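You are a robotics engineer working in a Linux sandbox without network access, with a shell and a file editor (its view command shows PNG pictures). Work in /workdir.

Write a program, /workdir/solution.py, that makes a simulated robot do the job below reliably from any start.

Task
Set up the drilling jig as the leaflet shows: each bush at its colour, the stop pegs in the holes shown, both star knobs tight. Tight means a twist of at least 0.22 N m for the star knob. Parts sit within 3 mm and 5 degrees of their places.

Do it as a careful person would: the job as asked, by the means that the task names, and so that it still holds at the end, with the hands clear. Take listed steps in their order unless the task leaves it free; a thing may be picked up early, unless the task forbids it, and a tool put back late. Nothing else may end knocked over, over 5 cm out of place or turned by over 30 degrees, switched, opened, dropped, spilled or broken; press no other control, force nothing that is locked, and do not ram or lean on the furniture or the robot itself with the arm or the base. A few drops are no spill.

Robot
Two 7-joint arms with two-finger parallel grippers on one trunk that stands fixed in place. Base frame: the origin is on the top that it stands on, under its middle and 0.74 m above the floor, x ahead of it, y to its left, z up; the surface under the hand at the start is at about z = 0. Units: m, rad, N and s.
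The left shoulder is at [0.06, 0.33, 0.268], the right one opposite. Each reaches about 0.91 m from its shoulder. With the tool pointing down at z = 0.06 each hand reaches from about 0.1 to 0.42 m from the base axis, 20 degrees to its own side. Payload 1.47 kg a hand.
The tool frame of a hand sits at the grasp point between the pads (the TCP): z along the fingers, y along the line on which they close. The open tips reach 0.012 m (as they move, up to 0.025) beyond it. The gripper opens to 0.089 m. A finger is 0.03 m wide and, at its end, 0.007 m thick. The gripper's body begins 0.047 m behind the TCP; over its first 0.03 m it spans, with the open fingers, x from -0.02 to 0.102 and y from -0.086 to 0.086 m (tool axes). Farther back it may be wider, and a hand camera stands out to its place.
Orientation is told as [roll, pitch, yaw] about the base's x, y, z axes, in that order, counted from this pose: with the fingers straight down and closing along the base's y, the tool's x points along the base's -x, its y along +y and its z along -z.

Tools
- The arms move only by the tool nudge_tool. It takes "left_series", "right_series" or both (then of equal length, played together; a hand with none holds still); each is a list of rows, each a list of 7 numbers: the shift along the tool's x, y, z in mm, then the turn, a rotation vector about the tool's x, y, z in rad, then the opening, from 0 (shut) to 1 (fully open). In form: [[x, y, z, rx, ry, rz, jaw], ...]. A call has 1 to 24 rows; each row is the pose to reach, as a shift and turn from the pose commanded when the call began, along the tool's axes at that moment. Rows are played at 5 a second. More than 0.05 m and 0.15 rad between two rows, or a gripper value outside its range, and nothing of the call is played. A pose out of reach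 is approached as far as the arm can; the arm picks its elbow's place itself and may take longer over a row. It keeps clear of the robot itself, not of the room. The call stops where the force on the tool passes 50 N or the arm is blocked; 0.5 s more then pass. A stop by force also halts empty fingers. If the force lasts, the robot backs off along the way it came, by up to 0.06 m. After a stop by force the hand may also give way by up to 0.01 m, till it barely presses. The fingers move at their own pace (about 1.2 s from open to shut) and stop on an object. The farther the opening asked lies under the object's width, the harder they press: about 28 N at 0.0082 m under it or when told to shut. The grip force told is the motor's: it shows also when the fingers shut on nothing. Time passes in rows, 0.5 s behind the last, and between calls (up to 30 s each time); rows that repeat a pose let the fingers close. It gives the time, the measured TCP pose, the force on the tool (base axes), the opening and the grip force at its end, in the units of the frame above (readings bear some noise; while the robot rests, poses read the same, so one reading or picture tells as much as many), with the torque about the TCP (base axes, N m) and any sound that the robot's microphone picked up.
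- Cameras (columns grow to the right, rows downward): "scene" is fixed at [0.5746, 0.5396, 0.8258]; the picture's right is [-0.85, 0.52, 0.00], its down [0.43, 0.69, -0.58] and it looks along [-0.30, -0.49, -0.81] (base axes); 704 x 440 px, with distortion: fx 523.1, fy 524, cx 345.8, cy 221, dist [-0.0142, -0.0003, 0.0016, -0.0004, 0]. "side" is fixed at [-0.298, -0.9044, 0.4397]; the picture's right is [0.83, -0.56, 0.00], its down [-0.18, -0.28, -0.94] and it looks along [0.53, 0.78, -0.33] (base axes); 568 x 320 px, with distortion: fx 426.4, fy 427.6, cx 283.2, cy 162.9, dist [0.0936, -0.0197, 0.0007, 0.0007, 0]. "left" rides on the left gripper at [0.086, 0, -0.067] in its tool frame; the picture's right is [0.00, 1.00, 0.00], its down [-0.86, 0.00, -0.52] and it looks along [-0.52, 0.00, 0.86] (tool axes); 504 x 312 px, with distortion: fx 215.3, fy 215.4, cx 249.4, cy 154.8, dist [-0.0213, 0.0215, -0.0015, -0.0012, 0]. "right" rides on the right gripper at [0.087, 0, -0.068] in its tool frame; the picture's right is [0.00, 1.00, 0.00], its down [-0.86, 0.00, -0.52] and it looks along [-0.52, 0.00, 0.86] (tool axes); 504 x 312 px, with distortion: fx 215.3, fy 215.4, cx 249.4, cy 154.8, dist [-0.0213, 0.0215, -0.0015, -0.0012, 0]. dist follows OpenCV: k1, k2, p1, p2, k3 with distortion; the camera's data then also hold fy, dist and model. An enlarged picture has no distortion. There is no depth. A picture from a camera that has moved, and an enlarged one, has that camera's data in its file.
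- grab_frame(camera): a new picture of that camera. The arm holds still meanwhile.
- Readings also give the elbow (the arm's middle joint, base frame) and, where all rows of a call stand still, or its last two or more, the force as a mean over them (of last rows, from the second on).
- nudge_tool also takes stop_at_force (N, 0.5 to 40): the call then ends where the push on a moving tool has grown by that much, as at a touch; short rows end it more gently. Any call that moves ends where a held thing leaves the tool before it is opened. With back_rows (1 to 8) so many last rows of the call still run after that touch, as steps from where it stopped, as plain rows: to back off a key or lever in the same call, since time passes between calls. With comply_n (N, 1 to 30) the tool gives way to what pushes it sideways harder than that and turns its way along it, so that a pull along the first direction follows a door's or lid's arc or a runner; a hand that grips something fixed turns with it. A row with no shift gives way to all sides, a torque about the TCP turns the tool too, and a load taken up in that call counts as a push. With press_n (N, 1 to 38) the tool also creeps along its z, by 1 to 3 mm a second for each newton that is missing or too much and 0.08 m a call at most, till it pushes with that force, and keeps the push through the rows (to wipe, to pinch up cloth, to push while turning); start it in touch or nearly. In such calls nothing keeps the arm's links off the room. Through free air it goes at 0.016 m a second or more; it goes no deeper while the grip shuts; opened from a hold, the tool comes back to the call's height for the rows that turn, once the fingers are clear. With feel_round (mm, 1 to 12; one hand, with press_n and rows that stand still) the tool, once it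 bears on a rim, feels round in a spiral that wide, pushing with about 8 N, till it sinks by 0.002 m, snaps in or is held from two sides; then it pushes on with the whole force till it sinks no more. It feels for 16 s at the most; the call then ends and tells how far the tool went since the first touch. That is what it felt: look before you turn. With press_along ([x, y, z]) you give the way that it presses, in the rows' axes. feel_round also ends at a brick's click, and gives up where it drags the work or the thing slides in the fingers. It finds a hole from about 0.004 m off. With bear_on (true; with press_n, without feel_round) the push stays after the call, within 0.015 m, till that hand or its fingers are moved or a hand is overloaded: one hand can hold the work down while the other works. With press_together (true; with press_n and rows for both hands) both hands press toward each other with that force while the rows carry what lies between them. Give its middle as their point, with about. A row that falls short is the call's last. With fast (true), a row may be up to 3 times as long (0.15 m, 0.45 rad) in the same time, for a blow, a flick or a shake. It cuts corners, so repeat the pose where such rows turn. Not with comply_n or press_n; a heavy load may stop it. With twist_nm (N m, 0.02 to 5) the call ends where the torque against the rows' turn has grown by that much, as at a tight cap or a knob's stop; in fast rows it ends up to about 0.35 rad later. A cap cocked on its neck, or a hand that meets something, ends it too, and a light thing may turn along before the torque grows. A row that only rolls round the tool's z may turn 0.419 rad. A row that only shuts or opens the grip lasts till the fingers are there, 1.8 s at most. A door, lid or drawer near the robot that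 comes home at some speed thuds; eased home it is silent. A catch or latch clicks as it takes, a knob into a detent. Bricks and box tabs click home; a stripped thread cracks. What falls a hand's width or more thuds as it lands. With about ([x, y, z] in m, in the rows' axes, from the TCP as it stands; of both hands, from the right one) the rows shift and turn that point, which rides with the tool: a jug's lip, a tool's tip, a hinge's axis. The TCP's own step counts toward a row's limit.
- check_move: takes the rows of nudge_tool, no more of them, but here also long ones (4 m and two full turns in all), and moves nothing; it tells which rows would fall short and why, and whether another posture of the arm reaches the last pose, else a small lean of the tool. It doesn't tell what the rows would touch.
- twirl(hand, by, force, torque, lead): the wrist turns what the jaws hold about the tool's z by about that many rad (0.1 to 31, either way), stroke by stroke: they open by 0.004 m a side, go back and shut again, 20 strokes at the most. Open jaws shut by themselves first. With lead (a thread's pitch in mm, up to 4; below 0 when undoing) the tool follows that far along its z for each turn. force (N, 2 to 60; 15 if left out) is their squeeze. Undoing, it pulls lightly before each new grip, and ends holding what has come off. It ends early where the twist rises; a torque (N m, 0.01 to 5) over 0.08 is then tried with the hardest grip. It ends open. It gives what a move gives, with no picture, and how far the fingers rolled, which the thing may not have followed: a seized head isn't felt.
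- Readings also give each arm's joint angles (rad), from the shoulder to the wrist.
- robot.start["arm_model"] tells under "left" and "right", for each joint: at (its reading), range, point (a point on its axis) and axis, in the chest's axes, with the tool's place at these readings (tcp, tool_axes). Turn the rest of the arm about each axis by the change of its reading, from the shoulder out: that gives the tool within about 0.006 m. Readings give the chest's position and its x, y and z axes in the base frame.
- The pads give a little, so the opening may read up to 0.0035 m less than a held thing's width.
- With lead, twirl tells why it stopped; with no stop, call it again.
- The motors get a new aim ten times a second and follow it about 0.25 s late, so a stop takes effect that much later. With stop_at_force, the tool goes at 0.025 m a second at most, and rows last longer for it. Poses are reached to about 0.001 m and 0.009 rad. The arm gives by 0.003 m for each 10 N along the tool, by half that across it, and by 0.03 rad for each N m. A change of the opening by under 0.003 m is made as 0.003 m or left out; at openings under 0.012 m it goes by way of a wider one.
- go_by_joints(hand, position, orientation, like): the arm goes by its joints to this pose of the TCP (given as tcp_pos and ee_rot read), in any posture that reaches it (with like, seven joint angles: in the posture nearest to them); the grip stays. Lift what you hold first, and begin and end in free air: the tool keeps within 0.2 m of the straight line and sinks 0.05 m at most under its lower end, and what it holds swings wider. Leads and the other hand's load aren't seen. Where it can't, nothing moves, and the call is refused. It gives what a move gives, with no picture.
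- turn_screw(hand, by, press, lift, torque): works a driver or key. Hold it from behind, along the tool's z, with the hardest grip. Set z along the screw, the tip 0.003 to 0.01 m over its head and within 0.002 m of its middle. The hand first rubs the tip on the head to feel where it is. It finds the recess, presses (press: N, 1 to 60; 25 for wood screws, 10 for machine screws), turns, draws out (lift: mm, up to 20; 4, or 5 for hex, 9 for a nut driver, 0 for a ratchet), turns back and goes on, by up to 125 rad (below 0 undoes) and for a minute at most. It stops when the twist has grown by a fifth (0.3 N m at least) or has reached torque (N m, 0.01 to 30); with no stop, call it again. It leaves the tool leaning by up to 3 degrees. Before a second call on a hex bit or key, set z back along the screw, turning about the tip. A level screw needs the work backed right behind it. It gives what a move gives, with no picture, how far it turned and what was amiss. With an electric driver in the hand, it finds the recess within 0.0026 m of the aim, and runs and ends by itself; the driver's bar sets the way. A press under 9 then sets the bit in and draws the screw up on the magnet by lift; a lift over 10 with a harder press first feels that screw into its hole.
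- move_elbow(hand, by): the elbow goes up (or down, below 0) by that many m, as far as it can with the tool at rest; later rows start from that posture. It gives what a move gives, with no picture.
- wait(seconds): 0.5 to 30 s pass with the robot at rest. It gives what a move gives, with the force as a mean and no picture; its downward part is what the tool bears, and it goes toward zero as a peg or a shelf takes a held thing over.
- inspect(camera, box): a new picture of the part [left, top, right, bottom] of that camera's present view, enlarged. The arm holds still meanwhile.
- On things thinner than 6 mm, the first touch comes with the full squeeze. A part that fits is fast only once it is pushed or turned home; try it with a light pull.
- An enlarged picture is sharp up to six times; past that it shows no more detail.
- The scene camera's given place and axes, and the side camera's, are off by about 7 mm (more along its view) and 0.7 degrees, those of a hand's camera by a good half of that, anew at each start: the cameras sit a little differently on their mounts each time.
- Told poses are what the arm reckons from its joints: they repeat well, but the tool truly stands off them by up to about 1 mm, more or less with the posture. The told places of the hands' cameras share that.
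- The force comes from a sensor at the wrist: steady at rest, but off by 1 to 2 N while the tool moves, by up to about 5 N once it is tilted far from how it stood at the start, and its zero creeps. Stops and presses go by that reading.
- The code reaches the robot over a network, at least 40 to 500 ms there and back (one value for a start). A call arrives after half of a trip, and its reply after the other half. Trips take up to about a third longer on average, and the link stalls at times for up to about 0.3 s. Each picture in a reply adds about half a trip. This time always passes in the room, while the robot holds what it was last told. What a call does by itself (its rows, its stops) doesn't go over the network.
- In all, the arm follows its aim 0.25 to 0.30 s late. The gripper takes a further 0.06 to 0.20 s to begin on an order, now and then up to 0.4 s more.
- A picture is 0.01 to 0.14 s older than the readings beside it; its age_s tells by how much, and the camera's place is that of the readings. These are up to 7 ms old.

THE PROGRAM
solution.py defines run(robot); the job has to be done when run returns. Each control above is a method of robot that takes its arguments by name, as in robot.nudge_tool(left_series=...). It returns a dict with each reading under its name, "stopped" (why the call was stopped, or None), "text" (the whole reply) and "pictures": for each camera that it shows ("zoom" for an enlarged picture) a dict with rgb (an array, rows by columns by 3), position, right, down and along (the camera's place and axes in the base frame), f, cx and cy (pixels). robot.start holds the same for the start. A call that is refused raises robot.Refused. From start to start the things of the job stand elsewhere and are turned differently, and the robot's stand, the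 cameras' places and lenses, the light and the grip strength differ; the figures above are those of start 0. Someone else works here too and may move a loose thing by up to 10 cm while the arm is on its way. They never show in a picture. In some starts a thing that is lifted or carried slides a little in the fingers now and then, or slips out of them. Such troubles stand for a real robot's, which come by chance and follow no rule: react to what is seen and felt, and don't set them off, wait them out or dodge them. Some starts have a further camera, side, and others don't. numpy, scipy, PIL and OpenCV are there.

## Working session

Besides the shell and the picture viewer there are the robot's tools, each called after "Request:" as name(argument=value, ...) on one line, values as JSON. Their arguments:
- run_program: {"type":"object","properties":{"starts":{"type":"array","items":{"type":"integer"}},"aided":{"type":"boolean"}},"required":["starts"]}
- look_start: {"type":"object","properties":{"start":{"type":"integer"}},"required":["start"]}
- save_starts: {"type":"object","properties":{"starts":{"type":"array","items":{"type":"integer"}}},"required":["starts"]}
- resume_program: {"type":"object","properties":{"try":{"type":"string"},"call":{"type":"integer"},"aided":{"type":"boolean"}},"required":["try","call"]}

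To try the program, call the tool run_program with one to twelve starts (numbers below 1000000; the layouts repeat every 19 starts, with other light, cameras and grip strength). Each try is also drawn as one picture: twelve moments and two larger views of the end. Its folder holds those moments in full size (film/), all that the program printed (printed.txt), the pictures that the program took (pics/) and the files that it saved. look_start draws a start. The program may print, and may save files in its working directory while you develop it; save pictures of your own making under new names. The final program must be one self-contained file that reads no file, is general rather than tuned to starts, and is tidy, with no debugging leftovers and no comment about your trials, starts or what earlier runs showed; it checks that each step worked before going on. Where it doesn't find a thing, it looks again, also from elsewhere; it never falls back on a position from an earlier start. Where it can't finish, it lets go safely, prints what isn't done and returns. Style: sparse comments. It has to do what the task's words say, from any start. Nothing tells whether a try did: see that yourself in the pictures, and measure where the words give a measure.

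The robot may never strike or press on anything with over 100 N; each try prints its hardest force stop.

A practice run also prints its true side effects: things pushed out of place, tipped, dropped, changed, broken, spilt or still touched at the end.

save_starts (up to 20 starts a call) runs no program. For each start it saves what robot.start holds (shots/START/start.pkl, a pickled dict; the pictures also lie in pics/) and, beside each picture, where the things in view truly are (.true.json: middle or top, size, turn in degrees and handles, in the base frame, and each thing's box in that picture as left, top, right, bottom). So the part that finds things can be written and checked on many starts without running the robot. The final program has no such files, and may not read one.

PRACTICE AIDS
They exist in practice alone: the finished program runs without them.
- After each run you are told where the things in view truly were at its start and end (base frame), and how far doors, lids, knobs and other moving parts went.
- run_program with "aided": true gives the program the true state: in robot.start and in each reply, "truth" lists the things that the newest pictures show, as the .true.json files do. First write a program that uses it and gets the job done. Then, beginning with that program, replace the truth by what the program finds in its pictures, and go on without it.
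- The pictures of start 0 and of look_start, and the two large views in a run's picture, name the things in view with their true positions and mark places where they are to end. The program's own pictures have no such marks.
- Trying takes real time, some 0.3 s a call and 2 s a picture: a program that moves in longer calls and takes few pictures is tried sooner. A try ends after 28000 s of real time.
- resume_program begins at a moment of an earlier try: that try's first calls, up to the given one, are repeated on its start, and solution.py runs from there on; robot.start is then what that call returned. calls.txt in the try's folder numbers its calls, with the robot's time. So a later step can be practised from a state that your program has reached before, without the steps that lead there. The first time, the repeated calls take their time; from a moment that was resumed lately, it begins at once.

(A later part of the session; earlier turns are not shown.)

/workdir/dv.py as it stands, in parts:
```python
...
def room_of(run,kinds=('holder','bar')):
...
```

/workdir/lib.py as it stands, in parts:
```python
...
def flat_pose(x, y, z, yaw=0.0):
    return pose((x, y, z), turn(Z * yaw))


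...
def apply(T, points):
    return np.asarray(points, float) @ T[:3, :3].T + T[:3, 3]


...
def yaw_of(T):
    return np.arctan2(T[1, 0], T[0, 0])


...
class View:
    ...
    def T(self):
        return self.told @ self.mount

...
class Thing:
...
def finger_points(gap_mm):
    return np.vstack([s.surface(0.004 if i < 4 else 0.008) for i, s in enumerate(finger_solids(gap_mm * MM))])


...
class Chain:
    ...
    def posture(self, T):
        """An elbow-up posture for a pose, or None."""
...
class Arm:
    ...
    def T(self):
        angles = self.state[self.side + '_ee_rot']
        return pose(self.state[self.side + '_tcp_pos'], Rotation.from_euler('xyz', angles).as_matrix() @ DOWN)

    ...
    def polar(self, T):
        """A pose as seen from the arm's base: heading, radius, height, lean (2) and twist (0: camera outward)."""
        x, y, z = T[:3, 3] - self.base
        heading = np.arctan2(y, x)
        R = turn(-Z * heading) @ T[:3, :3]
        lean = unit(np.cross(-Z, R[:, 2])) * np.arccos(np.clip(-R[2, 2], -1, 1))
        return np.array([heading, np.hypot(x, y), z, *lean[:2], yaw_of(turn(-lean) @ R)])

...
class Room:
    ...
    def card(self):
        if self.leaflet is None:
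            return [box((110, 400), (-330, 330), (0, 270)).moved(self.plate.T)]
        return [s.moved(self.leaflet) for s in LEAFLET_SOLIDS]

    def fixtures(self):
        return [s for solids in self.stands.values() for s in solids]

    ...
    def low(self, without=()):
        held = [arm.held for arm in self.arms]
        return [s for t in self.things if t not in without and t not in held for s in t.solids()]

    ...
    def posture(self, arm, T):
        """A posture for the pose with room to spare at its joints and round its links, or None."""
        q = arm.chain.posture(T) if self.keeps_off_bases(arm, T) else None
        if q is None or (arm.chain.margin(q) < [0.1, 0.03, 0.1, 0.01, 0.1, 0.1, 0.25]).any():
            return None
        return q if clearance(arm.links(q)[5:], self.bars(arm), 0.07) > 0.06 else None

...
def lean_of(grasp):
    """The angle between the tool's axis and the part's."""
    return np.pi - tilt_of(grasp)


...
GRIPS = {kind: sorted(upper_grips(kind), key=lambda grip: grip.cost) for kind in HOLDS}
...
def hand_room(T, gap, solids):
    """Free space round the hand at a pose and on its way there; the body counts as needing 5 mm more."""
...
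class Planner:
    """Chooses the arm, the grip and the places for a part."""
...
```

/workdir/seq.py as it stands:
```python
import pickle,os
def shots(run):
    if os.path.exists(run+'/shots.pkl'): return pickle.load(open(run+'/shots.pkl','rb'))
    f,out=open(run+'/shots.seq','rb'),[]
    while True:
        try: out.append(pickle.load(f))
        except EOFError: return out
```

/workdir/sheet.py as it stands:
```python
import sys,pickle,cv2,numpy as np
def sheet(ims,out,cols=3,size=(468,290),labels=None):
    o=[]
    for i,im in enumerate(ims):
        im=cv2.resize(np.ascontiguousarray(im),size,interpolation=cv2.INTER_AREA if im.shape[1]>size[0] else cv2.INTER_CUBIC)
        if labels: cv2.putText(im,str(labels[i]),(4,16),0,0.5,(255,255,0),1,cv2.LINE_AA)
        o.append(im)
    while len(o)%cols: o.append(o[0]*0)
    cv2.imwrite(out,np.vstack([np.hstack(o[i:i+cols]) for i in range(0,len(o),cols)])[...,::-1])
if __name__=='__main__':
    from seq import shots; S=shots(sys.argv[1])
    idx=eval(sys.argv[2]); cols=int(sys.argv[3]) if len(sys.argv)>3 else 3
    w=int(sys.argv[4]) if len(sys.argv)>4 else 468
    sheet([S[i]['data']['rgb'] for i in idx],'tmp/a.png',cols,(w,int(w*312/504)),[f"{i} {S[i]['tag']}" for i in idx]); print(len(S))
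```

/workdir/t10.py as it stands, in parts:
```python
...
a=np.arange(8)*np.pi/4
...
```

```bash
cd /workdir && awk '/^STEP peg \(-42, 80, 4\) 1/{on=1} on' runs/026_start201/log.txt | grep -v "check_move\|tried \(yellow\|knob\|washer\)" | sed -n 1,110p | cut -c1-220
```

```text
STEP peg (-42, 80, 4) 1
candidates peg []
candidates peg []
   #1066 r go_by_joints 1.1s t=1428.5 0  p [ 199.7 -329.6  560.4] F [-0.4 -0.2 -0.1] gap 28.8 q [ 0.   -0.7  -0.    1.56  0.    2.27  0.  ] 
   #1067 l go_by_joints 1.0s t=1430.6 0  p [168.3  82.2 267.8] F [ 0.6 -0.5 -0.2] gap 70.0 q [ 1.13 -0.93  0.02  2.7   0.02  1.18 -0.02] 
   #1068 l picture 197 glance.overview zoom 1.0
   #1069 l go_by_joints 0.8s t=1432.3 0  p [416.9 114.2 264.6] F [ 1.1 -0.6  0.1] gap 70.0 q [ 0.54 -0.48  0.    2.53  0.02  0.7  -0.02] 
   #1070 l picture 198 glance.overview zoom 1.0
   #1071 l go_by_joints 1.1s t=1434.8 0  p [430.7 392.4 265.2] F [ 0.8 -0.4  0.5] gap 70.0 q [-0.16 -0.64 -0.01  2.64 -0.    0.75  0.  ] 
   #1072 l picture 199 glance.overview zoom 1.0
   #1073 l go_by_joints 0.8s t=1436.7 0  p [216.1 433.6 261.5] F [ 0.8 -0.4  0.5] gap 70.0 q [-0.57 -1.09 -0.01  2.72 -0.01  1.51  0.01] 
   #1074 l picture 200 glance.overview zoom 1.0
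   #1075 l go_by_joints 1.4s t=1439.8 0  p [199.9 330.5 559.9] F [ 0.6 -0.5  0.3] gap 70.0 q [-0.   -0.7   0.    1.57  0.    2.27 -0.  ] 
   #1076 r go_by_joints 1.1s t=1442.1 0  p [ 169.5 -182.9  267.3] F [-0.7  0.1 -0.2] gap 28.8 q [ 0.94 -1.34 -0.    2.82 -0.01  1.47  0.01] 
   #1077 r picture 201 glance.overview zoom 1.0
   #1078 r go_by_joints 0.9s t=1444.0 0  p [ 413.3 -204.   263.6] F [-0.5  0.  -0.4] gap 28.8 q [ 0.34 -0.65  0.    2.64  0.    0.74  0.  ] 
   #1079 r picture 202 glance.overview zoom 1.0
   #1080 r go_by_joints 1.2s t=1446.6 0  p [ 434.4 -482.3  263.4] F [-0.2  0.1 -0.3] gap 28.8 q [-0.39 -0.53  0.    2.57  0.    0.7   0.  ] 
   #1081 r picture 203 glance.overview zoom 1.0
   #1082 r go_by_joints 1.1s t=1449.2 0  p [ 171.5 -507.1  267.4] F [-0.5 -0.2 -0.1] gap 28.8 q [-0.99 -1.22 -0.01  2.79 -0.02  1.37  0.03] 
   #1083 r picture 204 glance.overview zoom 1.0
candidates peg [(0.54, [561.0, -417.0, 23.0]), (0.33, [398.0, -252.0, 38.0]), (0.24, [458.0, -228.0, 11.0]), (0.21, [471.0, -333.0, 11.0])]
   #1084 r go_by_joints 2.3s t=1454.6 0  p [ 562.7 -416.4  149.6] F [-0.6  0.  -0.3] gap 28.8 q [-0.18  0.22  0.01  2.   -0.    0.92  0.  ] 
   #1085 r picture 205 pursue.examine zoom 2.7
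      tried peg 0.47 0.73 [ 560.932 -413.579   10.928] 91
      tried peg 0.41 0.27 [ 582.846 -414.412   22.95 ] 0
      tried peg 0.4 0.34 [ 576.129 -411.07     9.05 ] 180
      tried peg 0.37 0.22 [ 571.065 -412.733   10.979] 90
      tried peg 0.5 0.41 [ 567.45  -414.592   22.03 ] 19
      tried peg 0.48 0.32 [ 568.804 -415.263   10.961] 154
      tried peg 0.48 0.5 [ 561.74  -413.499   10.958] 113
      tried peg 0.47 0.44 [ 567.073 -413.484   21.266] 20
      tried peg 0.45 0.4 [ 558.87  -413.999   10.186] 156
      tried peg 0.38 0.22 [ 557.888 -416.418   18.259] 51
   #1087 r nudge_tool 0.7s t=1457.7 5  p [ 562.8 -416.7  340.3] F [-0.5  0.1 -0.4] gap 28.8 
   #1088 r go_by_joints 1.4s t=1460.7 0  p [ 560.8 -413.   340.2] F [-0.6  0.1 -0.3] gap 28.8 q [-0.24  0.1   0.08  1.6  -0.    1.44 -1.99] 
   #1089 r nudge_tool 0.8s t=1462.4 5  p [ 560.4 -412.6  138.4] F [-0.2  0.1  0. ] gap 28.8 
   #1090 r picture 206 confirmed.examine zoom 2.6
      tried peg 0.45 0.66 [ 560.569 -413.186   11.061] 89
      tried peg 0.4 0.31 [ 560.381 -404.288   22.95 ] 0
      tried peg 0.39 0.32 [ 561.701 -411.963   10.956] 91
      tried peg 0.37 0.24 [ 560.189 -409.53     9.05 ] 180
FOUND peg 0.65 [ 560.932 -413.579   10.928] tilt 91 yaw 14
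      truth [([567.0, -412.0, 11.0], 90), ([551.0, -454.0, 16.0], 0)]
plans peg 13 3.80 r g0.12 lean1.57 gap30 r0.533 tw0.4 | 3.89 r g0.11 lean1.34 gap30 r0.529 tw0.4 | 3.92 r g0.12 lean1.57 gap30 r0.535 tw0.4
   #1092 r nudge_tool 0.8s t=1465.8 5  p [ 560.3 -412.5  339.5] F [-0.3  0.1 -0.8] gap 28.8 
   #1093 r go_by_joints 1.2s t=1468.4 0  p [ 587.3 -406.6  339.7] F [-0.5  0.  -0.1] gap 28.8 q [-0.07  0.18 -0.08  1.5   0.02  1.45 -0.41] 
   #1094 r nudge_tool 0.9s t=1470.2 6  p [ 588.  -406.6  102.2] F [-0.3  0.   0. ] gap 28.8 
   #1096 r nudge_tool 0.6s t=1471.8 2  p [ 586.8 -407.   101.2] F [-0.3  0.1 -0.3] gap 50.0 
   #1097 r picture 207 pick.look_again zoom 2.8
again peg 0.78 [-0.774 -0.27  -0.551] 1.4
   #1098 r nudge_tool 1.7s t=1475.6 8 {'stop_at_force': 5} p [ 587.5 -406.6   30.3] F [-0.4  0.3 -0.4] gap 30.0 
   #1099 r nudge_tool 1.0s t=1477.2 2  p [ 587.9 -407.7   31.2] F [-0.9 -0.3 -0.1] gap 15.6 
   #1100 r picture 208 pick.note_hold zoom 4.4
hold peg 0.61 0.68 [-0.4    1.224 -0.003] [-0.144 -0.291 -0.692]
   #1102 r nudge_tool 1.3s t=1479.1 3 {'stop_at_force': 35} p [ 587.9 -407.    56.2] F [-0.8 -0.3 -1. ] gap 15.6 
   #1103 r nudge_tool 0.8s t=1480.2 2  p [ 587.5 -407.    95.3] F [-0.7 -0.1 -1.2] gap 15.6 
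   #1105 r nudge_tool 1.5s t=1482.7 6  p [ 587.3 -407.3  340.6] F [-0.6  0.  -0.3] gap 4.0 heard: thud | stopped in row 6 (right hand): the held thing left the tool [=meas]
TROUBLE the right arm was stopped on its way: stopped in row 6 (right hand): the held thing left the tool; the commanded pose is now the measured one
   #1106 l wait 0.8s t=1484.0 0 {'seconds': 0.7} p [199.9 330.5 559.9] F [ 0.6 -0.9  0.4] gap 70.0 
   #1107 l nudge_tool 0.6s t=1485.0 2  p [199.9 330.5 559.9] F [ 0.6 -0.7  0.2] gap 70.0 
   #1108 r wait 0.6s t=1486.3 0 {'seconds': 0.7} p [ 587.3 -407.3  340.6] F [-0.6  0.1 -0.4] gap 4.0 
   #1109 r nudge_tool 0.5s t=1487.4 2  p [ 587.3 -407.3  340.6] F [-0.4  0.  -0.4] gap 4.0 
   #1110 r nudge_tool 0.6s t=1488.8 2  p [ 587.3 -407.3  340.6] F [-0.5 -0.1 -0.5] gap 22.8 
STEP peg (-42, 80, 4) 2
   #1112 r nudge_tool 0.7s t=1490.4 4  p [ 515.2 -425.   263.9] F [-0.5 -0.1 -0.5] gap 22.8 
   #1113 r picture 209 glance.overview zoom 1.0
candidates peg [(0.3, [470.0, -249.0, 11.0])]
   #1114 r go_by_joints 0.8s t=1492.2 0  p [ 471.  -247.8  138. ] F [-0.4  0.3 -0.6] gap 22.8 q [ 0.14 -0.04  0.05  2.37 -0.    0.82 -0.4 ] 
   #1115 r picture 210 pursue.examine zoom 2.4
      tried peg 0.27 0.38 [ 469.268 -244.611   11.089] 92
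      tried peg 0.21 0.24 [ 468.613 -242.718   10.973] 91
      tried peg 0.19 0.09 [ 467.426 -235.052   31.05 ] 180
      tried peg 0.29 0.15 [ 471.164 -242.86    14.223] 158
      tried peg 0.27 0.27 [ 471.305 -250.089   10.961] 106
      tried peg 0.27 0.18 [ 472.425 -255.108   11.855] 153
      tried peg 0.26 0.16 [ 472.068 -256.694   13.62 ] 116
      tried peg 0.25 0.24 [ 477.758 -240.885   22.975] 22
      tried peg 0.22 0.18 [ 475.391 -243.341   16.681] 52
   #1116 r go_by_joints 1.8s t=1496.5 0  p [ 553.5 -459.3  263.8] F [-0.6 -0.1 -0.4] gap 22.8 q [-0.38  0.19 -0.05  1.73  0.4   1.36 -1.97] 
   #1117 r picture 211 glance.overview zoom 1.0
candidates peg [(0.26, [470.0, -249.0, 11.0])]
   #1118 r go_by_joints 1.0s t=1498.8 0  p [ 470.3 -248.3  137.8] F [-0.9  0.2 -0.1] gap 22.8 q [-0.03 -0.05  0.23  2.37  0.01  0.81 -2.01] 
   #1119 r picture 212 pursue.examine zoom 2.4
      tried peg 0.13 0.06 [ 465.451 -243.316   10.91 ] 90
      tried peg 0.12 0.1 [ 450.26  -231.934   31.05 ] 180
      tried peg 0.12 0.08 [ 464.888 -230.816   10.916] 90
      tried peg 0.15 0.12 [ 450.524 -233.215   37.238] 18
      tried peg 0.14 0.09 [ 460.572 -233.919   26.42 ] 156
      tried peg 0.14 0.11 [ 459.55  -236.495   28.041] 155
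      tried peg 0.13 0.09 [ 461.707 -228.889   18.358] 53
      tried peg 0.13 0.13 [ 451.294 -236.786   33.827] 51
      tried peg 0.12 0.09 [ 451.509 -234.557   38.031] 19
   #1120 r go_by_joints 2.0s t=1503.2 0  p [ 200.3 -329.7  560.7] F [-0.6  0.1 -0.1] gap 22.8 q [ 0.   -0.69  0.    1.56  0.    2.27  0.  ] 
   #1121 l go_by_joints 1.1s t=1505.3 0  p [168.3  82.  267.7] F [ 0.6 -0.9  0.1] gap 70.0 q [ 1.13 -0.93  0.02  2.7   0.02  1.18 -0.01] 
   #1122 l picture 213 glance.overview zoom 1.0
   #1123 l go_by_joints 0.8s t=1507.1 0  p [417.1 114.3 264.6] F [ 0.7 -0.6  0.2] gap 70.0 q [ 0.54 -0.48  0.01  2.53  0.    0.69 -0.01] 
   #1124 l picture 214 glance.overview zoom 1.0
   #1125 l go_by_joints 1.2s t=1509.7 0  p [430.1 392.7 264.2] F [ 0.8 -0.5  0.7] gap 70.0 q [-0.17 -0.65 -0.    2.65  0.    0.74 -0.  ] 
   #1126 l picture 215 glance.overview zoom 1.0
   #1127 l go_by_joints 0.8s t=1511.6 0  p [215.2 433.2 261.6] F [ 0.  -0.3  0.1] gap 70.0 q [-0.57 -1.09 -0.02  2.72 -0.01  1.52  0.01] 
   #1128 l picture 216 glance.overview zoom 1.0
   #1129 l go_by_joints 1.3s t=1514.7 0  p [199.8 330.  560.5] F [ 0.7 -0.8  0.2] gap 70.0 q [-0.   -0.7   0.    1.57  0.    2.27  0.  ] 
   #1130 r go_by_joints 1.1s t=1516.9 0  p [ 170.5 -183.6  266.9] F [-0.7  0.1 -0.3] gap 22.8 q [ 0.94 -1.35 -0.    2.82 -0.01  1.46  0.01] 
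   #1131 r picture 217 glance.overview zoom 1.0
   #1132 r go_by_joints 1.4s t=1519.5 0  p [ 412.7 -204.2  263.4] F [-0.5  0.  -0.2] gap 22.8 q [ 0.34 -0.65  0.01  2.65  0.    0.74  0.  ] 
   #1133 r picture 218 glance.overview zoom 1.0
   #1134 r go_by_joints 1.1s t=1522.1 0  p [ 434.2 -481.8  263.4] F [-0.6  0.4 -0.4] gap 22.8 q [-0.39 -0.53  0.    2.57 -0.    0.7   0.  ] 
   #1135 r picture 219 glance.overview zoom 1.0
   #1136 r go_by_joints 1.1s t=1524.7 0  p [ 170.7 -506.5  267.3] F [-0.2 -0.2 -0.1] gap 22.8 q [-0.99 -1.23 -0.01  2.8  -0.02  1.37  0.03] 
```

```bash
cd /workdir && grep -n "picture" runs/026_start207/log.txt | sed -n 68,74p; grep -n "picture" runs/026_start191/log.txt | awk -F: -v a=$(grep -n "STEP knob (10, -100, 64.5) 1$" runs/026_start191/log.txt | cut -d: -f1) '$1>a' | head -3; sed -n 296,592p runs/026_start199/log.txt | grep "picture\|candid\|tried fence" | head -40 | cut -c1-170
```

```text
448:   #257 l picture 67 glance.overview zoom 1.0
451:   #259 l picture 68 pursue.examine zoom 1.1
465:   #265 l picture 69 glance.overview zoom 1.0
468:   #268 l picture 70 pursue.examine zoom 1.4
482:   #275 l picture 71 glance.overview zoom 1.0
485:   #278 l picture 72 pursue.examine zoom 1.4
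499:   #285 l picture 73 glance.overview zoom 1.0
843:   #546 r picture 118 glance.overview zoom 1.0
846:   #548 r picture 119 pursue.examine zoom 2.7
871:   #557 r picture 120 glance.overview zoom 1.0
   #132 l picture 47 glance.overview zoom 1.0
candidates fence [(0.45, [373.0, -78.0, 25.0]), (0.27, [318.0, 174.0, 23.0]), (0.25, [291.0, -154.0, 40.0])]
   #135 r picture 48 pursue.examine zoom 1.3
      tried fence 0.48 0.62 [380.068 -68.506   9.   ] 90
      tried fence 0.45 0.37 [390.91  -64.582  27.308] 2
      tried fence 0.4 0.56 [387.521 -69.06   27.476] 4
      tried fence 0.4 0.56 [379.999 -68.485   9.   ] 90
   #137 r picture 49 confirmed.examine zoom 1.3
      tried fence 0.43 0.31 [369.844 -65.311  26.774] 1
      tried fence 0.41 0.51 [380.868 -69.235   9.   ] 90
      tried fence 0.4 0.5 [380.855 -69.244   9.   ] 90
      tried fence 0.38 0.32 [369.919 -65.395  26.461] 1
      tried fence 0.37 0.37 [374.295 -65.003  26.171] 0
      tried fence 0.31 0.32 [371.853 -69.576  26.441] 2
   #140 l picture 50 pursue.examine zoom 1.3
      tried fence 0.18 0.17 [324.743 156.432  26.394] 4
   #143 r picture 51 pursue.examine zoom 1.3
      tried fence 0.28 0.42 [ 301.134 -157.831   47.952] 1
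      tried fence 0.28 0.32 [ 313.217 -157.574   47.774] 1
      tried fence 0.27 0.37 [ 296.459 -157.49    31.   ] 90
      tried fence 0.27 0.23 [ 304.986 -157.423   28.756] 0
      tried fence 0.27 0.36 [ 296.457 -157.489   31.   ] 90
      tried fence 0.25 0.39 [ 292.583 -157.404   25.785] 1
   #146 l picture 52 glance.overview zoom 1.0
candidates fence [(0.42, [383.0, -72.0, 9.0]), (0.37, [-97.0, 136.0, 25.0]), (0.27, [351.0, -220.0, 40.0])]
   #149 r picture 53 pursue.examine zoom 1.3
      tried fence 0.35 0.34 [378.806 -64.616  26.166] 1
      tried fence 0.35 0.5 [382.594 -69.044   9.   ] 90
      tried fence 0.35 0.29 [375.152 -66.311  26.515] 1
      tried fence 0.34 0.52 [379.855 -68.825  17.126] 90
      tried fence 0.31 0.26 [374.272 -65.453  25.402] 0
      tried fence 0.27 0.28 [371.703 -69.69   25.9  ] 2
   #151 r picture 54 confirmed.examine zoom 1.6
      tried fence 0.42 0.41 [375.164 -69.059  25.906] 1
      tried fence 0.39 0.44 [381.961 -68.11    9.   ] 90
      tried fence 0.39 0.46 [382.928 -69.581   9.255] 90
      tried fence 0.39 0.45 [375.528 -70.664  25.712] 2
      tried fence 0.31 0.23 [369.829 -68.665  25.298] 1
      tried fence 0.3 0.25 [364.142 -73.705  34.043] 1
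   #155 l picture 55 pursue.examine zoom 1.5
```

```bash
cd /workdir && sed -n 2083,2470p runs/026_start199/log.txt | grep "picture.*examine\|FOUND\|truth\|plans" | tail -8 | cut -c1-170; python3 - <<'EOF'
from seq import shots
from sheet import sheet
ims=[];lab=[]
for run,idx in (('026_start207',[67,68]),('026_start191',[118,119]),('026_start199',[48,49])):
    S=shots('runs/'+run)
    for i in idx: ims.append(S[i]['data']['rgb']); lab.append(f'{run[-3:]} {i}')
sheet(ims,'tmp/a.png',2,(504,312),lab)
EOF
```

```text
   #1113 r picture 357 pursue.examine zoom 4.6
   #1116 r picture 358 confirmed.examine zoom 4.7
   #1121 l picture 359 pursue.examine zoom 3.5
   #1123 l picture 360 confirmed.examine zoom 2.9
FOUND washer 0.56 [165.47  327.467  16.026] tilt 47 yaw 96
      truth [([155.0, 368.0, 23.0], 0), ([168.0, 330.0, 22.0], 53)]
plans washer 0 
   #1133 l picture 362 pursue.examine zoom 3.1
```

View /workdir/tmp/a.png

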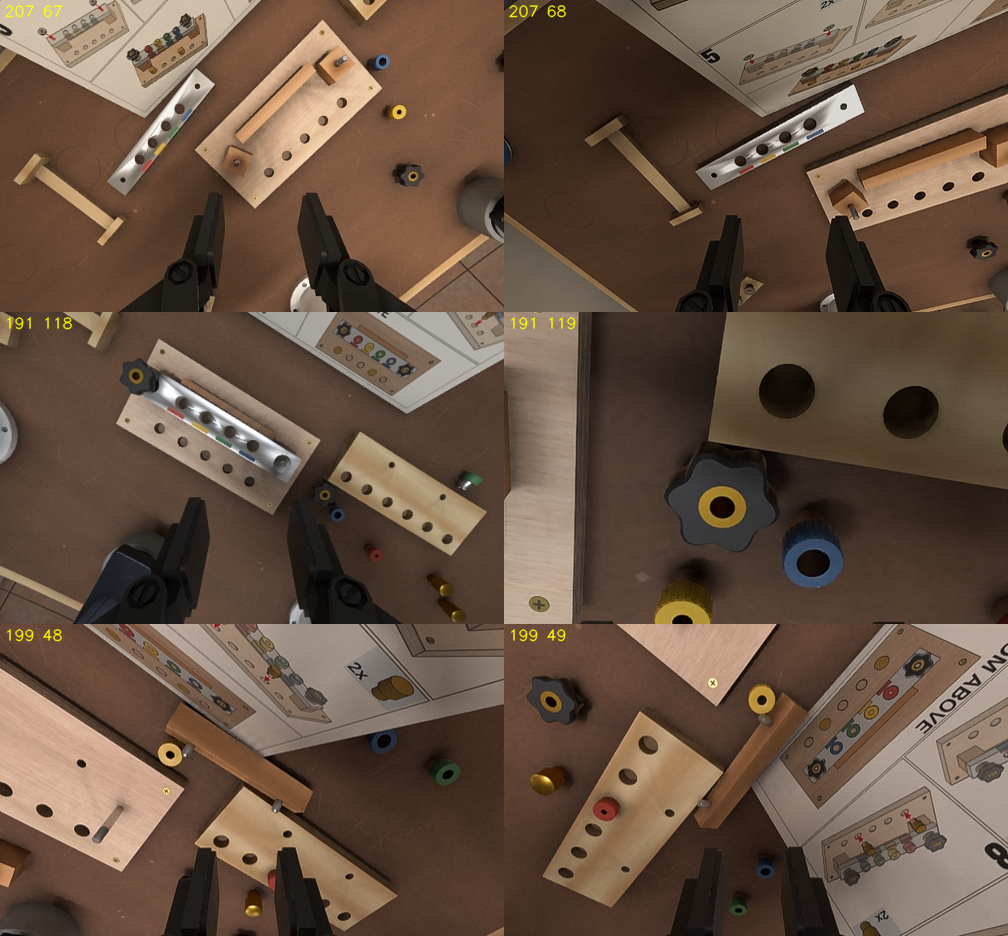

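```bash
cd /workdir && ./mk exp/trace.py >/dev/null && cat > t46.py <<'EOF'
from dv import *
import time
room,E=room_of('026_start207',None); P=Planner(room)
room.things=[t for t in room.things if t.kind not in ('bar','fence','riser')]
th=Thing('bar',flat_pose(.4828,.3130,0,np.radians(5))); room.things.append(th)
print('leaflet',room.leaflet[:3,3],np.degrees(yaw_of(room.leaflet)))
for grip in GRIPS['bar'][:30]:
  for arm in room.arms[:1]:
    at=th.T@grip.T
    parts={'card':room.card(),'fix':room.fixtures(),'low':room.low([th])}
    print(round(grip.cost,2),grip.T[:3,3]*1e3,round(lean_of(grip.T),2),'tw',round(arm.polar(at)[5],1),{k:round(hand_room(at,0.046,v)*1e3,1) for k,v in parts.items()},room.posture(arm,at) is not None, 'tip',round(apply(at,finger_points(46))[:,2].min()*1e3,1))
print(len(GRIPS['bar']))
EOF
python3 t46.py
```

```text
leaflet [ 0.51  0.1  -0.01] -1.100963933366188
0.0 [ 0.    0.   25.18] 0.0 tw -1.4 {'card': -1.1, 'fix': -3.1, 'low': 12.0} True tip 1.9
0.0 [ 0.    0.   25.18] 0.0 tw 1.7 {'card': -1.1, 'fix': -3.1, 'low': 12.0} True tip 1.9
0.3 [-0.   -2.72 24.98] 0.15 tw -1.4 {'card': -8.9, 'fix': -3.6, 'low': 12.0} True tip -0.4
0.3 [-0.    2.72 24.98] 0.15 tw 1.7 {'card': 0.5, 'fix': -4.3, 'low': 12.0} True tip -0.4
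0.3 [ 0.    2.72 24.98] 0.15 tw -1.4 {'card': 0.5, 'fix': -4.3, 'low': 12.0} True tip -0.4
0.3 [ 0.   -2.72 24.98] 0.15 tw 1.7 {'card': -8.9, 'fix': -3.6, 'low': 12.0} True tip -0.4
0.4 [ 0.    0.   27.18] 0.0 tw -1.4 {'card': -0.8, 'fix': -3.1, 'low': 12.0} True tip 3.9
0.4 [ 0.    0.   27.18] 0.0 tw 1.7 {'card': -0.8, 'fix': -3.1, 'low': 12.0} True tip 3.9
0.56 [  0.   -25.    25.18] 0.0 tw -1.4 {'card': -9.6, 'fix': 12.0, 'low': 12.0} True tip 1.9
0.56 [ 0.   25.   25.18] 0.0 tw -1.5 {'card': 8.7, 'fix': -8.9, 'low': 12.0} True tip 1.9
0.56 [  0.   -25.    25.18] 0.0 tw 1.8 {'card': -9.6, 'fix': 12.0, 'low': 12.0} True tip 1.9
0.56 [ 0.   25.   25.18] 0.0 tw 1.6 {'card': 11.3, 'fix': -8.9, 'low': 12.0} True tip 1.9
0.6 [-0.   -5.37 24.37] 0.3 tw -1.4 {'card': -11.4, 'fix': -3.8, 'low': 12.0} True tip -2.6
0.6 [-0.    5.37 24.37] 0.3 tw 1.7 {'card': 1.0, 'fix': -5.2, 'low': 12.0} True tip -2.6
0.6 [ 0.    5.37 24.37] 0.3 tw -1.5 {'card': 1.0, 'fix': -5.2, 'low': 12.0} True tip -2.6
0.6 [ 0.   -5.37 24.37] 0.3 tw 1.7 {'card': -11.4, 'fix': -3.8, 'low': 12.0} True tip -2.6
0.7 [-0.   -3.02 26.96] 0.15 tw -1.4 {'card': -8.1, 'fix': -3.3, 'low': 12.0} True tip 1.5
0.7 [-0.    3.02 26.96] 0.15 tw 1.7 {'card': 1.5, 'fix': -4.1, 'low': 12.0} True tip 1.5
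0.7 [ 0.    3.02 26.96] 0.15 tw -1.5 {'card': 1.5, 'fix': -4.1, 'low': 12.0} True tip 1.5
0.7 [ 0.   -3.02 26.96] 0.15 tw 1.7 {'card': -8.1, 'fix': -3.3, 'low': 12.0} True tip 1.5
0.86 [ -0.   -27.72  24.98] 0.15 tw -1.4 {'card': -11.4, 'fix': 12.0, 'low': 12.0} True tip -0.4
0.86 [-0.   22.28 24.98] 0.15 tw -1.5 {'card': 5.0, 'fix': -8.8, 'low': 12.0} True tip -0.4
0.86 [ -0.   -22.28  24.98] 0.15 tw 1.7 {'card': -8.4, 'fix': 12.0, 'low': 12.0} True tip -0.4
0.86 [-0.   27.72 24.98] 0.15 tw 1.6 {'card': 12.0, 'fix': -9.2, 'low': 12.0} True tip -0.4
0.86 [  0.   -22.28  24.98] 0.15 tw -1.4 {'card': -8.4, 'fix': 12.0, 'low': 12.0} True tip -0.4
0.86 [ 0.   27.72 24.98] 0.15 tw -1.5 {'card': 12.0, 'fix': -9.2, 'low': 12.0} True tip -0.4
0.86 [  0.   -27.72  24.98] 0.15 tw 1.8 {'card': -11.4, 'fix': 12.0, 'low': 12.0} True tip -0.4
0.86 [ 0.   22.28 24.98] 0.15 tw 1.6 {'card': 6.5, 'fix': -8.8, 'low': 12.0} True tip -0.4
0.9 [-0.   -7.91 23.37] 0.45 tw -1.4 {'card': -14.4, 'fix': -3.7, 'low': 12.0} True tip -4.6
0.9 [-0.    7.91 23.37] 0.45 tw 1.7 {'card': 1.1, 'fix': -6.7, 'low': 12.0} True tip -4.6
160
```

```bash
cd /workdir && sed -n 425,450p runs/026_start207/log.txt | cut -c1-200; grep -n "bar" runs/026_start207/log.txt | grep "FOUND\|CMP" | head -3; python3 - <<'EOF'
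from seq import shots
import numpy as np
S=shots('runs/026_start207')
for i,s in enumerate(S):
    t=[(np.round(np.array(x['centre'])*1e3).tolist(),x['yaw']) for x in s['truth'] or [] if 'rest' in x['name']]
    if t and i>20: print(i,s['tag'],t)
EOF
```

```text
   #237 l nudge_tool 0.6s t=391.8 2  p [416.5 404.3 164.7] F [-0.5 -0.3  0. ] gap 72.4 
   #238 l picture 65 pick.look_again zoom 1.0
again bar 0.92 [ 0.157 -0.531  0.   ] 0.0
marks ('red', 'yellow', 'green', 'blue') 0.96 0.48
   #239 l nudge_tool 4.9s t=397.7 13 {'stop_at_force': 5} p [416.2 403.9  45.3] F [-0.3 -0.5 -0.2] gap 52.4 
   #240 l nudge_tool 1.5s t=399.4 2  p [416.1 403.9  45.6] F [-1.1 -0.9 -0.1] gap 38.0 
   #241 l picture 66 pick.note_hold zoom 1.0
hold bar 0.85 0.88 [ 0.051  0.54  -0.026] [-0.11   0.436  0.173]
   #243 l nudge_tool 1.7s t=401.4 3 {'stop_at_force': 35} p [416.4 404.2  70. ] F [-0.1 -0.5 -2.9] gap 38.0 
   #244 l nudge_tool 1.1s t=402.7 3  p [416.9 404.1 110.3] F [-0.1 -0.8 -3.4] gap 38.0 
   #246 l nudge_tool 1.1s t=404.2 3  p [394.4 301.  155.2] F [-0.2 -0.6 -3.4] gap 38.0 
   #247 l nudge_tool 1.3s t=405.6 3  p [374.9 202.5 155.6] F [-0.4  0.1 -0.2] gap 57.6 heard: thud
   #248 l nudge_tool 0.9s t=407.5 2  p [375.  202.8 155.5] F [-0.5  0.  -0.2] gap 0.0 
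DROPPED bar from [394.966 300.899 155.466] [-0.204 -0.979 -0.   ]
TROUBLE dropped for practice
   #249 l wait 0.7s t=408.9 0 {'seconds': 0.7} p [375.  202.7 155.5] F [-0.4  0.  -0.2] gap 0.0 
   #250 l nudge_tool 0.6s t=410.0 2  p [375.  202.8 155.5] F [-0.5  0.  -0.1] gap 0.0 
   #251 l nudge_tool 0.8s t=411.7 2  p [374.9 202.7 155.5] F [-0.4  0.1 -0.1] gap 44.9 
   #253 l nudge_tool 1.8s t=415.6 8 {'stop_at_force': 10} p [374.9 202.7 230.8] F [-0.1 -0.4 -0.5] gap 44.9 
   #254 r wait 0.6s t=416.9 0 {'seconds': 0.7} p [ 199.8 -330.2  560.1] F [-0.8  0.2  0.2] gap 66.0 
   #255 r nudge_tool 0.5s t=418.0 2  p [ 199.8 -330.2  560.1] F [-0.7  0.   0.1] gap 66.0 
STEP bar (10, 0, 48) 1
   #256 l go_by_joints 0.8s t=419.4 0  p [342.8 234.5 263.7] F [-0.3 -0.1 -0.7] gap 44.9 q [ 0.19 -0.94 -0.01  2.78  0.26  0.99 -0.71] 
   #257 l picture 67 glance.overview zoom 1.0
candidates bar [(0.55, [478.0, 309.0, 27.0]), (0.41, [486.0, 237.0, 27.0])]
   #258 l go_by_joints 1.3s t=422.1 0  p [515.9 290.8 243.5] F [-0.4  0.  -0.1] gap 44.9 q [ 0.08 -0.05  0.01  2.05 -0.    1.14 -0.36] 
92:FOUND bar 0.92 [416.385 404.755  27.   ] tilt 0 yaw 25
263:CMP ok  bar 0.92 [-0.615 -1.245  0.   ] 0 0
455:FOUND bar 0.95 [482.758 312.824   7.   ] tilt 0 yaw 5
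22 glance.overview [([417.0, 406.0, 10.0], -64.0)]
23 glance.overview [([417.0, 406.0, 10.0], -64.0)]
24 glance.overview [([417.0, 406.0, 10.0], -64.0)]
25 glance.overview [([417.0, 406.0, 10.0], -64.0)]
31 pursue.examine [([417.0, 406.0, 10.0], -64.0)]
32 pursue.examine [([417.0, 406.0, 10.0], -64.0)]
33 pursue.examine [([417.0, 406.0, 10.0], -64.0)]
36 pursue.examine [([417.0, 406.0, 10.0], -64.0)]
37 pursue.examine [([417.0, 406.0, 10.0], -64.0)]
52 bring.has_slid [([417.0, 406.0, 10.0], -64.0)]
53 bring.bring [([417.0, 406.0, 10.0], -64.0)]
54 settle.find_in_seat [([417.0, 406.0, 10.0], -64.0)]
55 pick.look_again [([417.0, 406.0, 10.0], -64.0)]
56 pick.note_hold [([417.0, 406.0, 10.0], -64.0)]
57 bring.has_slid [([417.0, 406.0, 10.0], -64.0)]
58 bring.bring [([417.0, 406.0, 10.0], -64.0)]
59 settle.find_in_seat [([417.0, 406.0, 10.0], -64.0)]
60 pick.look_again [([417.0, 406.0, 10.0], -64.0)]
61 pick.note_hold [([417.0, 406.0, 10.0], -64.0)]
65 pick.look_again [([417.0, 406.0, 10.0], -64.0)]
66 pick.note_hold [([417.0, 406.0, 10.0], -64.0)]
68 pursue.examine [([511.0, 501.0, 10.0], 4.0)]
69 glance.overview [([511.0, 501.0, 10.0], 4.0)]
70 pursue.examine [([511.0, 501.0, 10.0], 4.0)]
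71 glance.overview [([511.0, 501.0, 10.0], 4.0)]
72 pursue.examine [([511.0, 501.0, 10.0], 4.0)]
73 glance.overview [([511.0, 501.0, 10.0], 4.0)]
74 pursue.examine [([511.0, 501.0, 10.0], 4.0)]
75 glance.overview [([511.0, 501.0, 10.0], 4.0)]
76 pursue.examine [([511.0, 501.0, 10.0], 4.0)]
77 glance.overview [([511.0, 501.0, 10.0], 4.0)]
78 pursue.examine [([511.0, 501.0, 10.0], 4.0)]
79 glance.overview [([511.0, 501.0, 10.0], 4.0)]
80 pursue.examine [([511.0, 501.0, 10.0], 4.0)]
81 glance.overview [([511.0, 501.0, 10.0], 4.0)]
82 pursue.examine [([511.0, 501.0, 10.0], 4.0)]
83 glance.overview [([511.0, 501.0, 10.0], 4.0)]
84 pursue.examine [([511.0, 501.0, 10.0], 4.0)]
85 glance.overview [([511.0, 501.0, 10.0], 4.0)]
86 pursue.examine [([511.0, 501.0, 10.0], 4.0)]
87 glance.overview [([511.0, 501.0, 10.0], 4.0)]
88 pursue.examine [([511.0, 501.0, 10.0], 4.0)]
```

View /workdir/runs/026_start207/film.png

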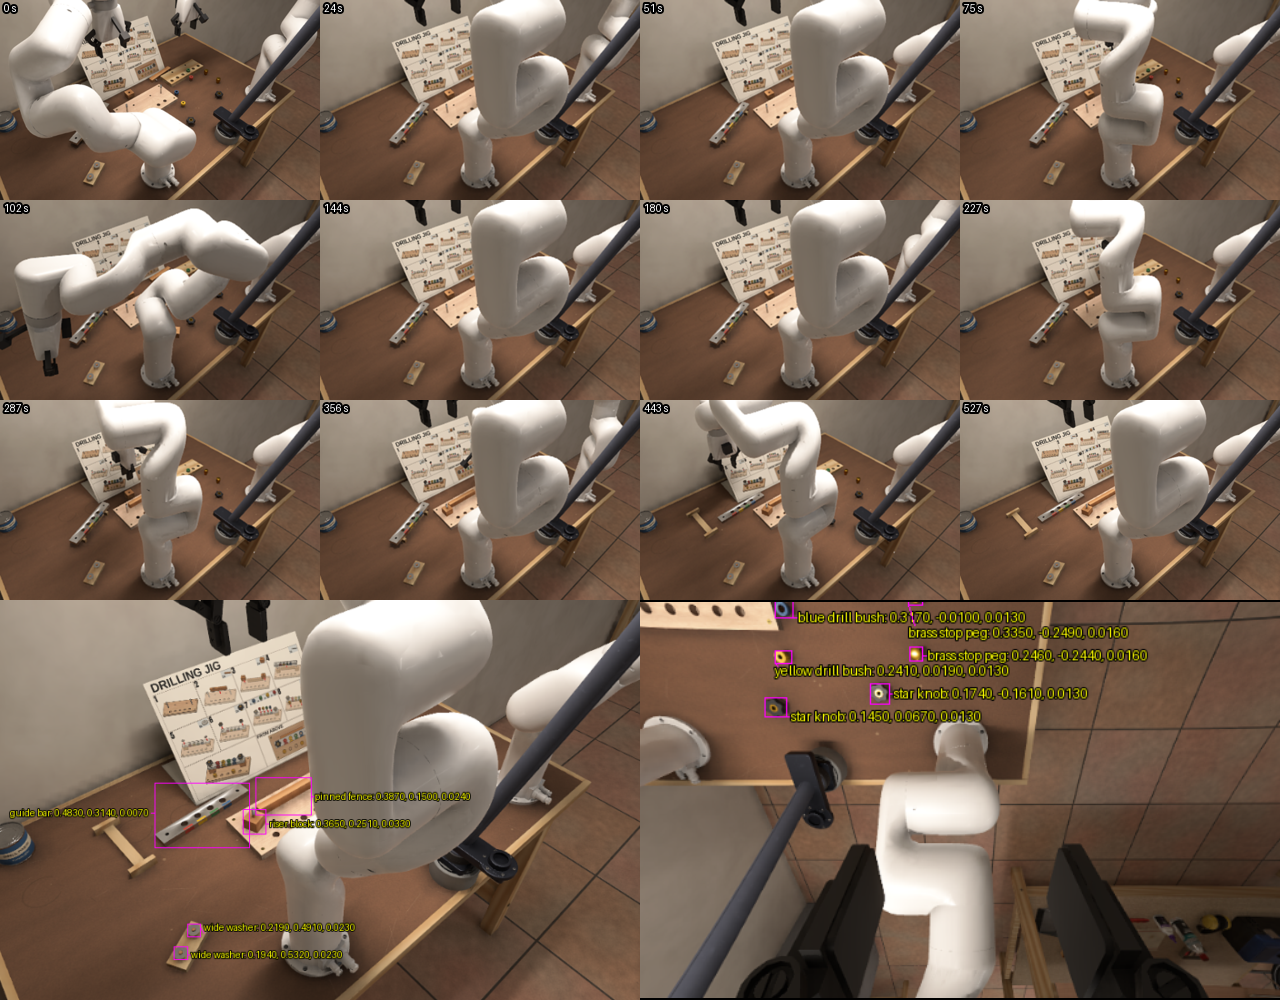

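```bash
cd /workdir && awk '/^STEP washer \(10, 100, 62.0\) 1/{on=1} /^RESULT ok washer/{if(on) exit} on' runs/026_start201/log.txt | grep -v "check_move\|tried\|go_by\|wait\|candid" | cut -c1-210 | sed -n 1,75p
```

```text
STEP washer (10, 100, 62.0) 1
   #368 l nudge_tool 0.7s t=523.4 4  p [269.5 297.  263.6] F [0.5 0.3 0. ] gap 30.8 
   #369 l picture 88 glance.overview zoom 1.0
   #371 l picture 89 pursue.examine zoom 3.8
FOUND washer 0.88 [322.304 310.072  13.25 ] tilt 0 yaw 0
      truth [([328.0, 336.0, 23.0], 0), ([322.0, 310.0, 13.0], 0)]
plans washer 12 1.32 l g0.80 lean0.00 gap38 r0.263 tw1.1 | 1.33 l g0.80 lean0.00 gap38 r0.263 tw1.4 | 1.54 l g1.03 lean0.00 gap38 r0.258 tw0.9
   #373 l nudge_tool 0.5s t=533.5 1  p [320.  311.9 149.7] F [ 0.2 -0.3  0.2] gap 30.8 
   #375 l nudge_tool 0.4s t=536.4 1  p [321.9 309.8 108.4] F [ 0.3 -0.1  0.4] gap 30.8 
   #377 l nudge_tool 0.7s t=538.1 2  p [321.8 309.8 108.4] F [ 0.2 -0.5  0.1] gap 58.0 
   #378 l picture 90 pick.look_again zoom 3.7
again washer 0.87 [0.269 0.272 0.   ] 0.0
   #379 l nudge_tool 1.7s t=541.9 8 {'stop_at_force': 5} p [322.5 309.9  37.6] F [ 0.1 -0.2  0.5] gap 38.0 
   #380 l nudge_tool 1.3s t=543.6 8 {'stop_at_force': 2} p [322.6 310.   36.4] F [ 0.3 -0.4  0.5] gap 38.0 stopped in row 6 (left hand): touch [line]
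   #381 l nudge_tool 2.9s t=545.4 2  p [325.8 310.4  36.8] F [ 0.2 -0.5 10.9] gap 32.8 
   #382 l nudge_tool 3.7s t=547.4 2  p [325.1 310.2  37.4] F [-2.9  0.8 15.8] gap 22.8 
   #383 l picture 91 pick.note_hold zoom 6.0
hold washer 0.66 0.68 [ 0.601  2.4   -0.007] [-0.146 -0.359 -0.036]
   #385 l nudge_tool 1.8s t=548.7 3 {'stop_at_force': 35} p [323.  310.   45.9] F [-0.2 -0.2 -0.2] gap 20.0 stopped in row 2 (left hand): the held thing left the tool [=meas]
TROUBLE the washer could not be lifted
   #387 l nudge_tool 0.5s t=551.0 2  p [322.9 310.   45.9] F [ 0.1 -0.6 -0.1] gap 19.6 
   #388 l nudge_tool 0.7s t=552.5 2  p [322.9 310.   45.8] F [ 0.1 -0.3  0.1] gap 30.8 
   #390 l nudge_tool 1.8s t=556.3 8 {'stop_at_force': 10} p [322.4 310.1 121.3] F [ 0.3 -0.4  0. ] gap 30.8 
   #392 r nudge_tool 0.5s t=558.6 2  p [ 200.8 -328.9  560.3] F [-0.2 -0.2 -0.2] gap 66.4 
STEP washer (10, 100, 62.0) 2
   #394 l picture 92 glance.overview zoom 1.0
   #396 l picture 93 pursue.examine zoom 3.4
FOUND washer 0.88 [325.51  307.583  13.25 ] tilt 0 yaw 0
      truth [([333.0, 333.0, 23.0], 0), ([325.0, 308.0, 13.0], 0)]
plans washer 12 1.34 l g0.80 lean0.00 gap38 r0.266 tw1.4 | 1.34 l g0.80 lean0.00 gap38 r0.266 tw-1.5 | 1.55 l g1.03 lean0.00 gap38 r0.263 tw1.2
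   #398 l nudge_tool 0.4s t=570.8 1  p [323.  307.5 149.8] F [ 0.3 -0.6  0. ] gap 30.8 
   #400 l nudge_tool 0.6s t=573.5 1  p [325.3 307.1 107.5] F [ 0.4 -0.2  0.1] gap 30.8 
   #402 l nudge_tool 0.7s t=575.3 2  p [325.2 307.3 107.8] F [ 0.5 -0.3  0.1] gap 57.6 
   #403 l picture 94 pick.look_again zoom 4.0
again washer 0.78 [ 0.065 -0.003  0.   ] 0.0
   #404 l nudge_tool 1.7s t=579.0 8 {'stop_at_force': 5} p [325.6 307.4  37.7] F [ 0.1 -0.4  0.3] gap 37.6 
   #405 l nudge_tool 1.1s t=580.7 8 {'stop_at_force': 2} p [325.9 307.2  36.5] F [ 0.3 -0.4  0.5] gap 38.0 stopped in row 5 (left hand): touch [line]
   #406 l nudge_tool 1.3s t=581.8 2  p [326.7 307.2  36. ] F [-1.8 -1.1 12.4] gap 38.4 
   #407 l nudge_tool 2.6s t=583.4 2  p [328.  307.4  37.2] F [-3.3 -0.6 15.6] gap 24.0 
   #408 l picture 95 pick.note_hold zoom 6.0
hold washer 0.7 0.72 [ 0.47   2.361 -0.009] [ 0.067 -0.249  0.102]
   #410 l nudge_tool 1.3s t=585.0 3 {'stop_at_force': 35} p [325.5 307.3  47.5] F [ 0.3 -0.5  0.3] gap 19.6 stopped in row 2 (left hand): the held thing left the tool [=meas]
TROUBLE the washer could not be lifted
   #412 l nudge_tool 0.5s t=587.4 2  p [325.3 307.2  47.3] F [ 0.  -0.4  0.2] gap 19.6 
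   #413 l nudge_tool 0.6s t=588.8 2  p [325.3 307.2  47.3] F [ 0.4 -0.4  0. ] gap 31.6 
   #415 l nudge_tool 1.6s t=592.7 8 {'stop_at_force': 10} p [324.6 307.2 122.2] F [ 0.2 -0.3 -0.1] gap 31.6 
   #417 r nudge_tool 0.5s t=595.0 2  p [ 200.8 -328.9  560.3] F [-0.5  0.  -0.1] gap 66.4 
STEP washer (10, 100, 62.0) 3
   #419 l picture 96 glance.overview zoom 1.0
   #421 l picture 97 pursue.examine zoom 3.4
FOUND washer 0.88 [329.661 307.067  13.25 ] tilt 0 yaw 0
      truth [([333.0, 334.0, 23.0], 0), ([329.0, 307.0, 13.0], 0)]
plans washer 10 1.34 l g0.80 lean0.00 gap38 r0.271 tw1.4 | 1.59 l g1.03 lean0.00 gap38 r0.269 tw-1.7 | 1.58 l g1.03 lean0.00 gap38 r0.270 tw1.6
   #423 l nudge_tool 0.7s t=607.9 1  p [325.5 307.6 149.9] F [-0.2 -0.2 -0.2] gap 31.6 
   #425 l nudge_tool 0.4s t=610.6 1  p [329.5 307.1 108.4] F [-0.1 -0.9  0.1] gap 31.6 
   #427 l nudge_tool 0.8s t=612.4 2  p [329.4 307.2 107.7] F [ 0.1 -0.2  0. ] gap 58.4 
   #428 l picture 98 pick.look_again zoom 4.0
again washer 0.76 [ 0.065 -0.202  0.   ] 0.0
   #429 l nudge_tool 1.7s t=616.2 8 {'stop_at_force': 5} p [329.5 306.7  38. ] F [ 0.1 -0.2  0.2] gap 38.4 
   #430 l nudge_tool 1.3s t=617.8 8 {'stop_at_force': 2} p [329.5 306.9  36.3] F [ 0.2 -0.3  0.7] gap 38.4 stopped in row 5 (left hand): touch [line]
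   #431 l nudge_tool 1.5s t=618.9 2  p [330.5 306.6  35.6] F [-3.8 -0.7 14.2] gap 39.6 
   #432 l nudge_tool 3.8s t=621.6 2  p [333.6 306.3  38.5] F [-1.9  0.7 19.1] gap 22.8 
   #433 l picture 99 pick.note_hold zoom 6.0
   #435 l nudge_tool 1.3s t=623.0 3 {'stop_at_force': 35} p [329.9 306.9  44.6] F [ 0.  -0.1 -0.2] gap 18.4 stopped in row 2 (left hand): the held thing left the tool [=meas]
TROUBLE the washer could not be lifted
   #437 l nudge_tool 0.5s t=625.3 2  p [330.1 306.8  44.6] F [ 0.4 -0.3  0.3] gap 20.4 
   #438 l nudge_tool 0.7s t=626.7 2  p [330.1 306.8  44.5] F [ 0.3 -0.6 -0.1] gap 31.2 
   #440 l nudge_tool 1.7s t=630.5 8 {'stop_at_force': 10} p [329.8 306.5 119.9] F [ 0.3 -0.3  0.1] gap 31.2 
   #442 r nudge_tool 0.5s t=632.8 2  p [ 200.8 -328.9  560.3] F [-0.4  0.  -0.2] gap 66.4 
STEP washer (10, 100, 62.0) 4
   #444 l picture 100 glance.overview zoom 1.0
   #446 l picture 101 pursue.examine zoom 3.4
FOUND washer 0.89 [333.633 305.493  13.25 ] tilt 0 yaw 0
      truth [([338.0, 333.0, 23.0], 0), ([333.0, 305.0, 13.0], 0)]
plans washer 6 1.64 l g1.03 lean0.00 gap38 r0.271 tw-2.0 | 1.86 l g1.03 lean0.00 gap38 r0.274 tw1.6 | 1.55 l g1.03 lean0.00 gap38 r0.271 tw1.2
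```

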